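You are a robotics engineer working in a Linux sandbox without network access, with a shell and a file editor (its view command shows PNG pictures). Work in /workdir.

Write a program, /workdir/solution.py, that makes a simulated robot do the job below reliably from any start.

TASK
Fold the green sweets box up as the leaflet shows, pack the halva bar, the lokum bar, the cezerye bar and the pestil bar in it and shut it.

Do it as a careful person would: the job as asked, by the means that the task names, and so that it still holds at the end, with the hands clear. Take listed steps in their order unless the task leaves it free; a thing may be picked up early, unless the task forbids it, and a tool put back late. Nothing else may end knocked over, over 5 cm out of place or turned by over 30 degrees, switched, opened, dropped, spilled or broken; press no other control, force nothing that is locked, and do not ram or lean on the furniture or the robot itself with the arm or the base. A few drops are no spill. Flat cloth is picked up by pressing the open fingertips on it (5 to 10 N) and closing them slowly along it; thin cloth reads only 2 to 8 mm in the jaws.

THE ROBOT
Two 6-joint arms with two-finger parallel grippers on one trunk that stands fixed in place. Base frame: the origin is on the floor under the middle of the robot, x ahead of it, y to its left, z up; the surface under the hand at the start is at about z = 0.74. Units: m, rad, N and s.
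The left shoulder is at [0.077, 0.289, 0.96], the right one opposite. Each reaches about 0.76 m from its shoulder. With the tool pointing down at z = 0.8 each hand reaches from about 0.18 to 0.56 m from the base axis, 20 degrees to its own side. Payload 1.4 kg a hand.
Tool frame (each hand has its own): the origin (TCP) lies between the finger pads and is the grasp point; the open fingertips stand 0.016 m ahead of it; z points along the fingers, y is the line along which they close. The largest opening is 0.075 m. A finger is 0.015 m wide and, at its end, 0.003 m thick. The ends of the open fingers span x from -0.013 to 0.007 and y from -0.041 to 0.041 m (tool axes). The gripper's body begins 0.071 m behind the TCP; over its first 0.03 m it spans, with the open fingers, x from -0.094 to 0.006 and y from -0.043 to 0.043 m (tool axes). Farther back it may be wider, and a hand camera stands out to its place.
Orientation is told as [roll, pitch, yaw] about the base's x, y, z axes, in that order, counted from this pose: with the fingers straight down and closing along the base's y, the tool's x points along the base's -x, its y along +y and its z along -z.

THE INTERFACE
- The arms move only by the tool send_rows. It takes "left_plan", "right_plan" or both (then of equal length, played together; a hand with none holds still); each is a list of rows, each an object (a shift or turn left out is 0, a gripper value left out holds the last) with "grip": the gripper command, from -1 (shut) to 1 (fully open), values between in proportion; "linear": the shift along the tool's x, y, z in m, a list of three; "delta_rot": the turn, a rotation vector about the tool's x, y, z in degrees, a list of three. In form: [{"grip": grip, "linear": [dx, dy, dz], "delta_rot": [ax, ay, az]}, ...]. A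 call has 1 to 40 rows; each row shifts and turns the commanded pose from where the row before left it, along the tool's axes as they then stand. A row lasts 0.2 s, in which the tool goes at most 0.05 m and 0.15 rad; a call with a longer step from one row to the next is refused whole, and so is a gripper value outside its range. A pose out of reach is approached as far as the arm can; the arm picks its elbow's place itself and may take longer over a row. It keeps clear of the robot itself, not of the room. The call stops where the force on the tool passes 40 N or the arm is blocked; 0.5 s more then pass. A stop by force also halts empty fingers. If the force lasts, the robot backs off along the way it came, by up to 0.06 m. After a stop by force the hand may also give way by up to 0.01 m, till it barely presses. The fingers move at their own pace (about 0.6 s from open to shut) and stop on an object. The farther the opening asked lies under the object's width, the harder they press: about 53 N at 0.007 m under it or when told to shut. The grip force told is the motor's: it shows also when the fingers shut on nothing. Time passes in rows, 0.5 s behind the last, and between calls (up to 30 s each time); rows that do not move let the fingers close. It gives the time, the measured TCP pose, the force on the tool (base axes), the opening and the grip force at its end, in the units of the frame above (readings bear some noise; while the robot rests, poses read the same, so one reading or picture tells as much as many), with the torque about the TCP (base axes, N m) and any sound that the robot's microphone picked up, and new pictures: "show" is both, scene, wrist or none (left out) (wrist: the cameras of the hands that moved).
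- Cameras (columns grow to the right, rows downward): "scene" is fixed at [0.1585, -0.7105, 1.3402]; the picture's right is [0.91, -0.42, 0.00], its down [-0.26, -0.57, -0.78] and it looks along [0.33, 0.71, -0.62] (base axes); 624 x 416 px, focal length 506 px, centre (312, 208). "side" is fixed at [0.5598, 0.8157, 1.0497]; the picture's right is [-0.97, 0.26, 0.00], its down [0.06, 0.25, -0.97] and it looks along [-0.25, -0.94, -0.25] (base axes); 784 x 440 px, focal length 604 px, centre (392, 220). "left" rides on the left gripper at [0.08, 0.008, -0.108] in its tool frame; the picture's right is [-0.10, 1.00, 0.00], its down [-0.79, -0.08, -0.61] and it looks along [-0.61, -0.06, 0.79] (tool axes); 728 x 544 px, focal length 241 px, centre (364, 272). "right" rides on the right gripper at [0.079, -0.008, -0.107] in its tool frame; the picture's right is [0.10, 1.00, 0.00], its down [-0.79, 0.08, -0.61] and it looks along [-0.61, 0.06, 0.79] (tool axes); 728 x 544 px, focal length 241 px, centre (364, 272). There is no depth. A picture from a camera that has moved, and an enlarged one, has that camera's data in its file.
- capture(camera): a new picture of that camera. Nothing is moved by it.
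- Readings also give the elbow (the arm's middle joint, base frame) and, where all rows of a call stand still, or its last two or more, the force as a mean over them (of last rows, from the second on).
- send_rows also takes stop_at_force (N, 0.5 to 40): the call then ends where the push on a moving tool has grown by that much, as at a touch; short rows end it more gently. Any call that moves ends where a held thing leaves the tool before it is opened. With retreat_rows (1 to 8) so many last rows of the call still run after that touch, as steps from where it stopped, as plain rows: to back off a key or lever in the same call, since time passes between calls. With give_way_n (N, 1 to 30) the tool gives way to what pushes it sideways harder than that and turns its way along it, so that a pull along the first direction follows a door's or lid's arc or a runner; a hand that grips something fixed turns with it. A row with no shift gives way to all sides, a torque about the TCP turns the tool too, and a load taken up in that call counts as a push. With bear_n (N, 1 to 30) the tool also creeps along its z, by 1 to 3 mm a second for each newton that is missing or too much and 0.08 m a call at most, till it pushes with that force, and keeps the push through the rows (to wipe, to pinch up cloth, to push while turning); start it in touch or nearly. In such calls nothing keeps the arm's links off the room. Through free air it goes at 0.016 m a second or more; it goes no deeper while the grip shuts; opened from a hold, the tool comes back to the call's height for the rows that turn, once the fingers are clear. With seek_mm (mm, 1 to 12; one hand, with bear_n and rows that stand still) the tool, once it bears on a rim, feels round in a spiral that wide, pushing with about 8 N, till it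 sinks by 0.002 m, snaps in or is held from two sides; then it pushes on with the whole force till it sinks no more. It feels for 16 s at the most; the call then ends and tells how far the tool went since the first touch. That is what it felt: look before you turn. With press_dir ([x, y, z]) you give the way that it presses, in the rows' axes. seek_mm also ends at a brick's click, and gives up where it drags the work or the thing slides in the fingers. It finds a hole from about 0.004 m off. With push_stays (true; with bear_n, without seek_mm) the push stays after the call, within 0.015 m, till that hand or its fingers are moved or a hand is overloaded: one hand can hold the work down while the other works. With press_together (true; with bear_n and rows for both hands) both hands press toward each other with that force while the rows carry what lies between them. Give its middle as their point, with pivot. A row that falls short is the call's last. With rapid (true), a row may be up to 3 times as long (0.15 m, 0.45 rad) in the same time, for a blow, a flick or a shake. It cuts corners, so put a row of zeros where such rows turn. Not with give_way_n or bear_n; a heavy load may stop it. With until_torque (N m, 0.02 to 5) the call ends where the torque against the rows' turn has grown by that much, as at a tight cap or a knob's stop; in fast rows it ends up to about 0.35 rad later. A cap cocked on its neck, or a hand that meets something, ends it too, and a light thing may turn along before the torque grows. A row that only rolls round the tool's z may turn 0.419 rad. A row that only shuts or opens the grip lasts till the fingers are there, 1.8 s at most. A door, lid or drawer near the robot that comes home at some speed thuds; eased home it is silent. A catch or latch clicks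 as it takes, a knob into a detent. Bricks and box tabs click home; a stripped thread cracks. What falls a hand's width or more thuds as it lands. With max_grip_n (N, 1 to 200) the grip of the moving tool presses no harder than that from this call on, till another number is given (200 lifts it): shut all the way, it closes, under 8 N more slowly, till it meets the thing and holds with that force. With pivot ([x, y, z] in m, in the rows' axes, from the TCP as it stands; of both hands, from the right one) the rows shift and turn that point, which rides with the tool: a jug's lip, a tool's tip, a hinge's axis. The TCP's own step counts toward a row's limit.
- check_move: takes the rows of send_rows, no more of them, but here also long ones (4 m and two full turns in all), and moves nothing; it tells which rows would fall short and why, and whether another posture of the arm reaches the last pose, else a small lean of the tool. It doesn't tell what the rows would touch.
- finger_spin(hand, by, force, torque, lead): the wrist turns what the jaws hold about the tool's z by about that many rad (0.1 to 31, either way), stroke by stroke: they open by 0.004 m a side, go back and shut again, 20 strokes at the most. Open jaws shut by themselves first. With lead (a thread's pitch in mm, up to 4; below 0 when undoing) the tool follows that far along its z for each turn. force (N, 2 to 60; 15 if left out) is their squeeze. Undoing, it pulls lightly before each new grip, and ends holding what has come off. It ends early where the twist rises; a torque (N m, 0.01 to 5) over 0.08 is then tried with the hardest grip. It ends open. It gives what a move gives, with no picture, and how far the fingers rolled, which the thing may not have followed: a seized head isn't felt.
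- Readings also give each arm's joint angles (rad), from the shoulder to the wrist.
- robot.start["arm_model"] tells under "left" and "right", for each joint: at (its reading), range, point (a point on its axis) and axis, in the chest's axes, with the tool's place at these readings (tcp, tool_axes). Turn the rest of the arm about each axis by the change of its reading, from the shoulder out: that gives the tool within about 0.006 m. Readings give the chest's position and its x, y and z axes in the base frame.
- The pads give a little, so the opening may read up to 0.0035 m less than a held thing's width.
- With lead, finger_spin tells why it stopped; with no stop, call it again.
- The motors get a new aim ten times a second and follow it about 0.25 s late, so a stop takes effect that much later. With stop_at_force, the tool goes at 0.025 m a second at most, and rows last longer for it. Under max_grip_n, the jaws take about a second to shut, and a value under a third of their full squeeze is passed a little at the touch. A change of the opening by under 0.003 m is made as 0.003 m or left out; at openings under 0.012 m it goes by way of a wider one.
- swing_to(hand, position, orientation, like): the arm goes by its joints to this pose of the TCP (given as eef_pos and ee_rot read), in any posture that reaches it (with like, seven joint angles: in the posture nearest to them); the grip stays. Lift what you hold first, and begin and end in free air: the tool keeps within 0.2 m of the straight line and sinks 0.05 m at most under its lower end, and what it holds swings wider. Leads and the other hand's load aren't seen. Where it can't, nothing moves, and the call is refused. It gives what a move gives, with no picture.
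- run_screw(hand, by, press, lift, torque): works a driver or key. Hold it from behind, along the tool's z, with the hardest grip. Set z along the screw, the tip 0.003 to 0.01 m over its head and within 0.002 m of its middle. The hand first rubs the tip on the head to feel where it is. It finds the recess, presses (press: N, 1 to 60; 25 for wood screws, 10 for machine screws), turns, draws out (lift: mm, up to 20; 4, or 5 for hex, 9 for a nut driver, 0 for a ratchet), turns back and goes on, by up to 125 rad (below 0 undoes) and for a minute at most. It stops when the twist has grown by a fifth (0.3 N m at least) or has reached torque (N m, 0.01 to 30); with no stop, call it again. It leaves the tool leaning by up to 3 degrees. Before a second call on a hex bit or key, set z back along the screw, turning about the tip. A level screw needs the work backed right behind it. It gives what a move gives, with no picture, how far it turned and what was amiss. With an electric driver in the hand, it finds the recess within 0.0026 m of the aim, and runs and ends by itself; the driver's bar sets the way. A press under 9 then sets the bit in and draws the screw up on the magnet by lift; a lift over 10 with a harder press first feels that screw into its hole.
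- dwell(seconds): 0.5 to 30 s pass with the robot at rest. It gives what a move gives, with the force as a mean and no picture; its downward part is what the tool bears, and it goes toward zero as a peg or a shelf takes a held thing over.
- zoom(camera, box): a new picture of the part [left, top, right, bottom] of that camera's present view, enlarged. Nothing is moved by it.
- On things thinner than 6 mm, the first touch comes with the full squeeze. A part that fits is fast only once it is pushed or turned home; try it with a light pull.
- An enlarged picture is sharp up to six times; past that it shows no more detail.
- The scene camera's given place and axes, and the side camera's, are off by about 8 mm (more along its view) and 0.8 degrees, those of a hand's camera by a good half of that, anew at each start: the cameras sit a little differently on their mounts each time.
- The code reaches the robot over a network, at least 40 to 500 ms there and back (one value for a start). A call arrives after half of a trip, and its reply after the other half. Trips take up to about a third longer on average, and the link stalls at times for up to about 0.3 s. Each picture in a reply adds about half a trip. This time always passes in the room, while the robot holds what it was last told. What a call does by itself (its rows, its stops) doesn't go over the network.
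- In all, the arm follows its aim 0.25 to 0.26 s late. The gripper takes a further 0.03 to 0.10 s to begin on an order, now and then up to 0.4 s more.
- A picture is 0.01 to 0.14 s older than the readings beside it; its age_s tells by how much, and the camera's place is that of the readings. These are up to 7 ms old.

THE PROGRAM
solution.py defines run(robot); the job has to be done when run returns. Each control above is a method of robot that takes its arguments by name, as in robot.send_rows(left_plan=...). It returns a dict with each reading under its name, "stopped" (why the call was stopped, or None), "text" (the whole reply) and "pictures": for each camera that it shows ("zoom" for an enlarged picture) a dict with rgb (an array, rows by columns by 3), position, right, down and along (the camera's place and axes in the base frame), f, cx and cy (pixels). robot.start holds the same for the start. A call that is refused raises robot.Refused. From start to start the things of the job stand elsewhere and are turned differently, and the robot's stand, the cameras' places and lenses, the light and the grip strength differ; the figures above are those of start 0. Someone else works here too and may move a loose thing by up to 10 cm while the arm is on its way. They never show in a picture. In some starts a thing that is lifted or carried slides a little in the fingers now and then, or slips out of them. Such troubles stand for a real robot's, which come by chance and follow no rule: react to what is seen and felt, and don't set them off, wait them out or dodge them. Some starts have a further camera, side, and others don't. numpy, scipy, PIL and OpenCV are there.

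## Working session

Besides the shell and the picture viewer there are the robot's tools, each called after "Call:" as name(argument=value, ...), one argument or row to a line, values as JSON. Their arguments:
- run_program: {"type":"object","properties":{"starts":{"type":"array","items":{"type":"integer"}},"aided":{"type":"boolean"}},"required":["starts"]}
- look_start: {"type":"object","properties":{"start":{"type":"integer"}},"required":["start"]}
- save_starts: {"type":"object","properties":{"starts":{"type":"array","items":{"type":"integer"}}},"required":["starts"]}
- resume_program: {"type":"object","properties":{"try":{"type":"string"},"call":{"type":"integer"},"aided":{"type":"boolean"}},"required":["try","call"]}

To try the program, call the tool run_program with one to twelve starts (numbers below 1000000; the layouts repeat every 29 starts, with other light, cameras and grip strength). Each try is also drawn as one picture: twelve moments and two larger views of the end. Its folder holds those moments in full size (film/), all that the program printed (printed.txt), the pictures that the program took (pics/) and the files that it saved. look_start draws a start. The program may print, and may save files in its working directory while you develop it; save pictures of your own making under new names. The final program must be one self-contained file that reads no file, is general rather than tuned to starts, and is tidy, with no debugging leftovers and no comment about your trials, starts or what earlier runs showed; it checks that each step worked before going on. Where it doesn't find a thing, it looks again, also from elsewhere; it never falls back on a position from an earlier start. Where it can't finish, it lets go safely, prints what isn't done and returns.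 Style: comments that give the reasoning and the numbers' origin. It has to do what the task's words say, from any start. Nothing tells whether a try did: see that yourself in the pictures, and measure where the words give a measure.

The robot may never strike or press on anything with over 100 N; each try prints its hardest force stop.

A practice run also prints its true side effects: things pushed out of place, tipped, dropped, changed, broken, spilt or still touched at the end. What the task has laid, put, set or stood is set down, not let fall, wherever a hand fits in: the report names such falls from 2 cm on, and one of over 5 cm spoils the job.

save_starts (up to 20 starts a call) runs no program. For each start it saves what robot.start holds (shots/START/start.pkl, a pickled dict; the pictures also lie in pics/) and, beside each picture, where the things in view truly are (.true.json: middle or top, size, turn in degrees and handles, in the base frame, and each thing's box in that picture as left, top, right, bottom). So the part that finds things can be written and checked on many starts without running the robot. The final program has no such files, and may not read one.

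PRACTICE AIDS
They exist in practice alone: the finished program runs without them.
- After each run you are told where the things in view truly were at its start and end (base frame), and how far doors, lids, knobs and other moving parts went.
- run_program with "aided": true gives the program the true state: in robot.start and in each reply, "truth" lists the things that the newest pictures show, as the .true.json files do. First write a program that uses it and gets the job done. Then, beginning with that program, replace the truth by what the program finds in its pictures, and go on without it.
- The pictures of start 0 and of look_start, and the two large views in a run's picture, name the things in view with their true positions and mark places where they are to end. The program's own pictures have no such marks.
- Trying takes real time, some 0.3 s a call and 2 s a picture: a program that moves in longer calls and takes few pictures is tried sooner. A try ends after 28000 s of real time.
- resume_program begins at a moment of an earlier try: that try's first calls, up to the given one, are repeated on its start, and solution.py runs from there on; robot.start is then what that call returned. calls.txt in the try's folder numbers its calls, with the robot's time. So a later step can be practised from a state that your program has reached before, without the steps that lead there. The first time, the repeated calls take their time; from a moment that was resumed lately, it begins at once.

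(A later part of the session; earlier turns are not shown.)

View /tmp/last115.png

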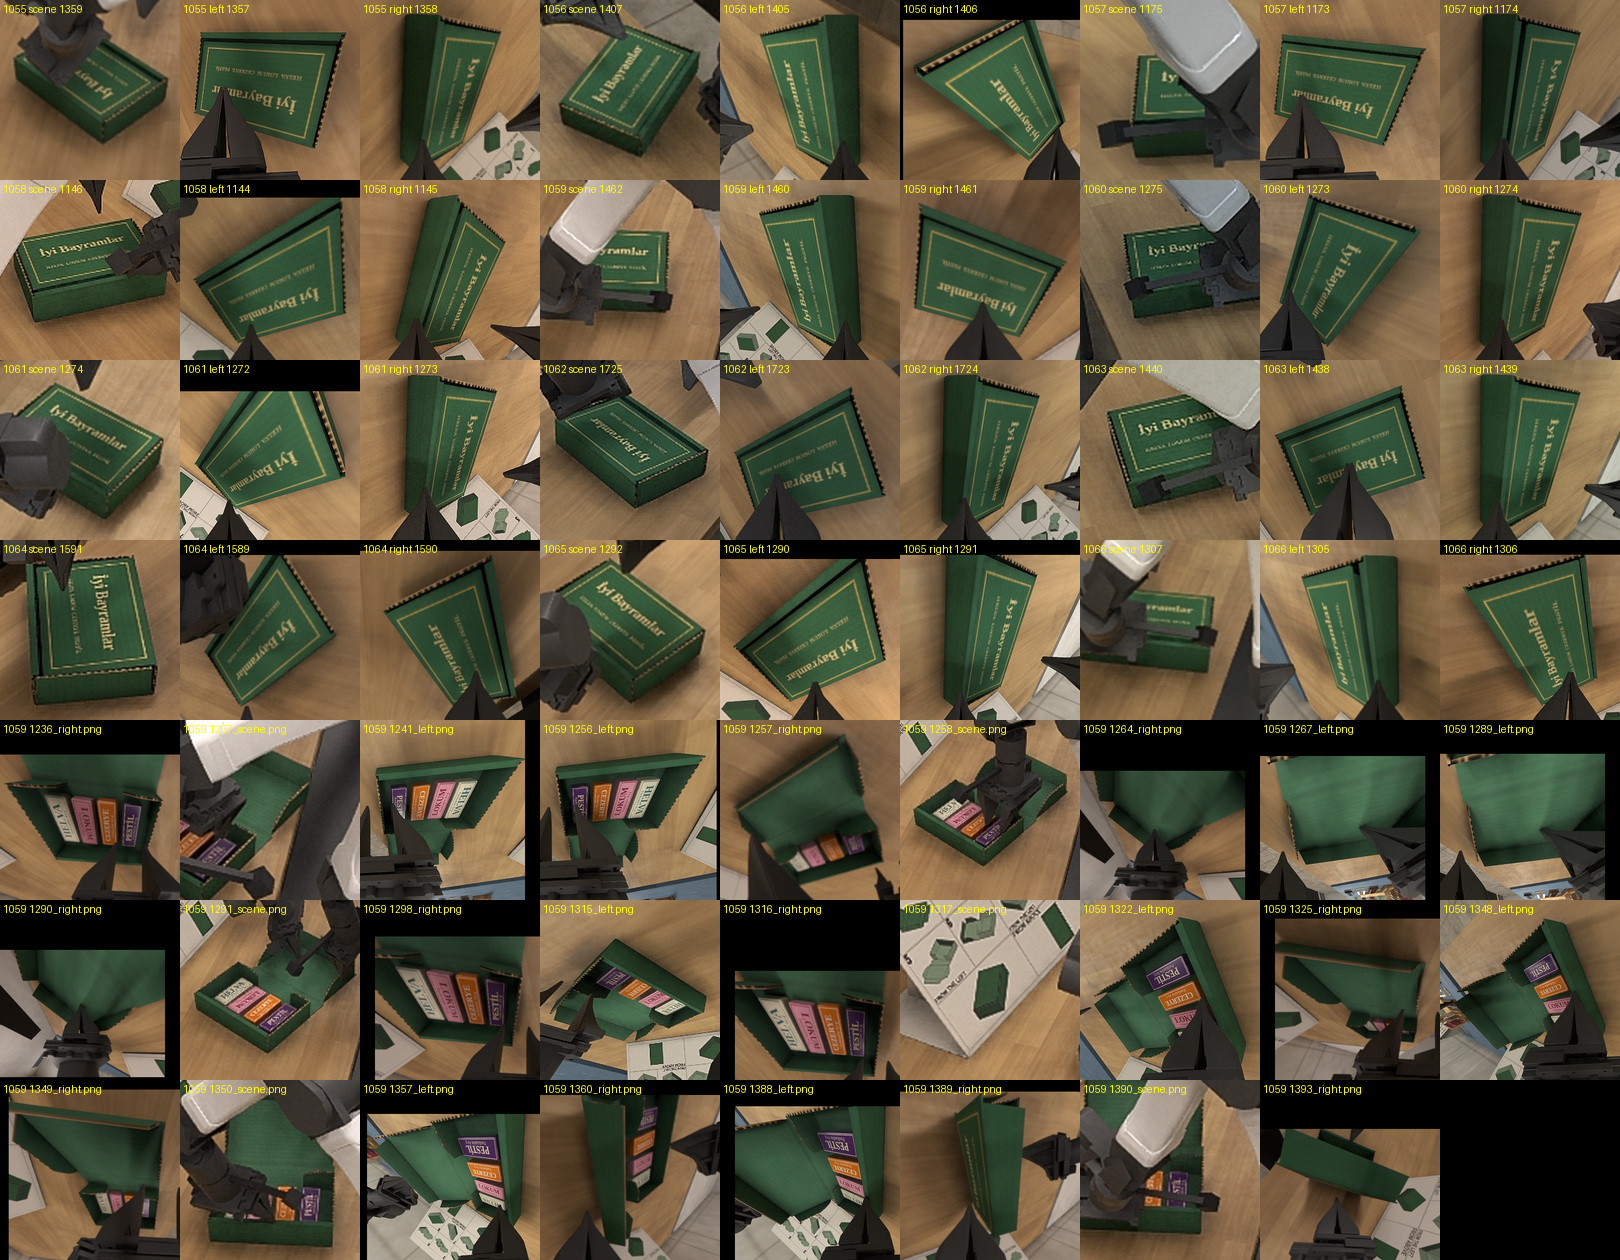

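View /workdir/runs/115_start1066/film.png

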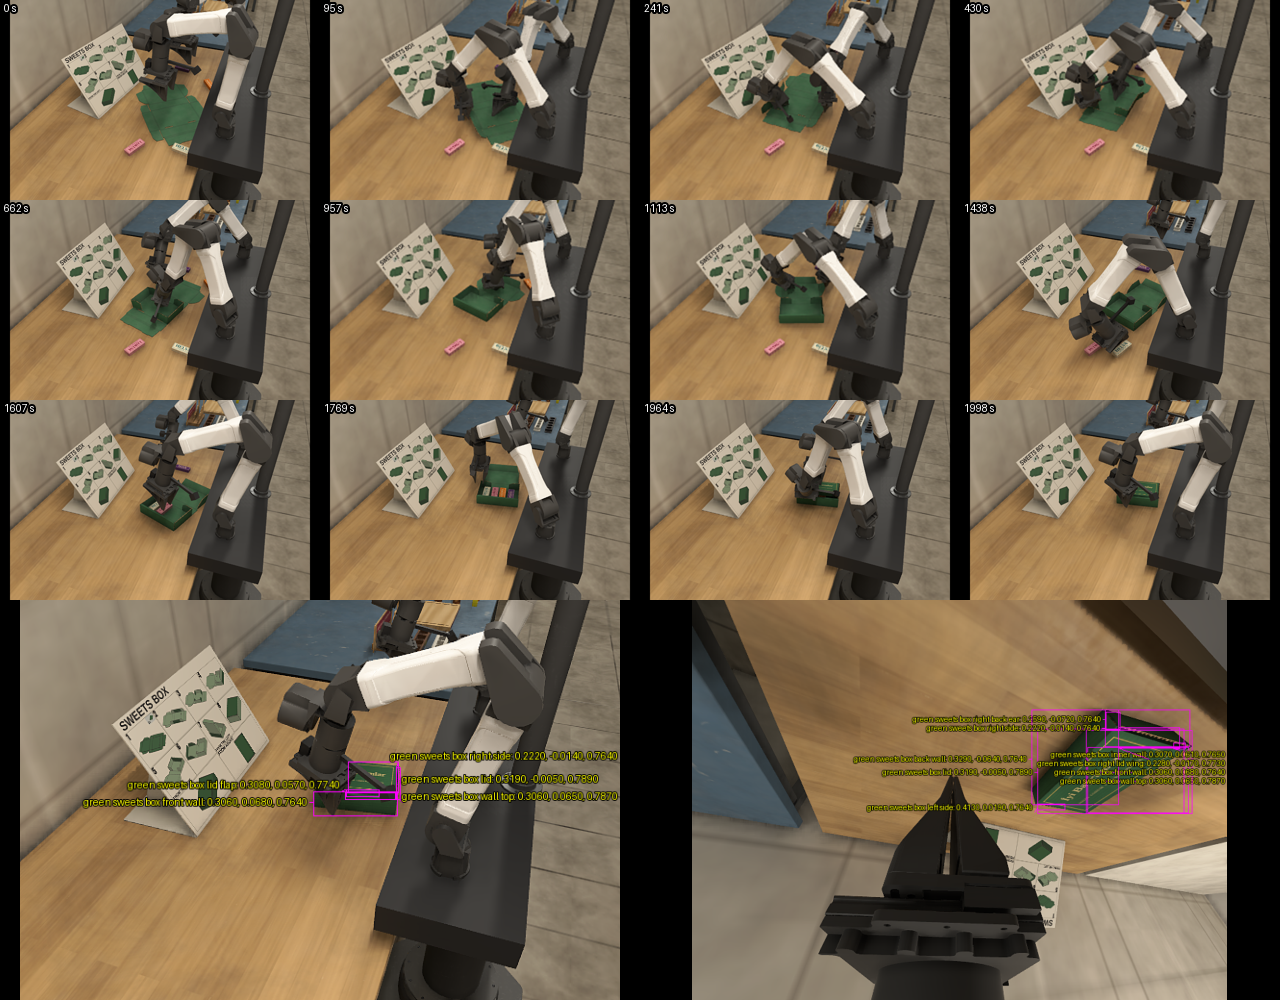

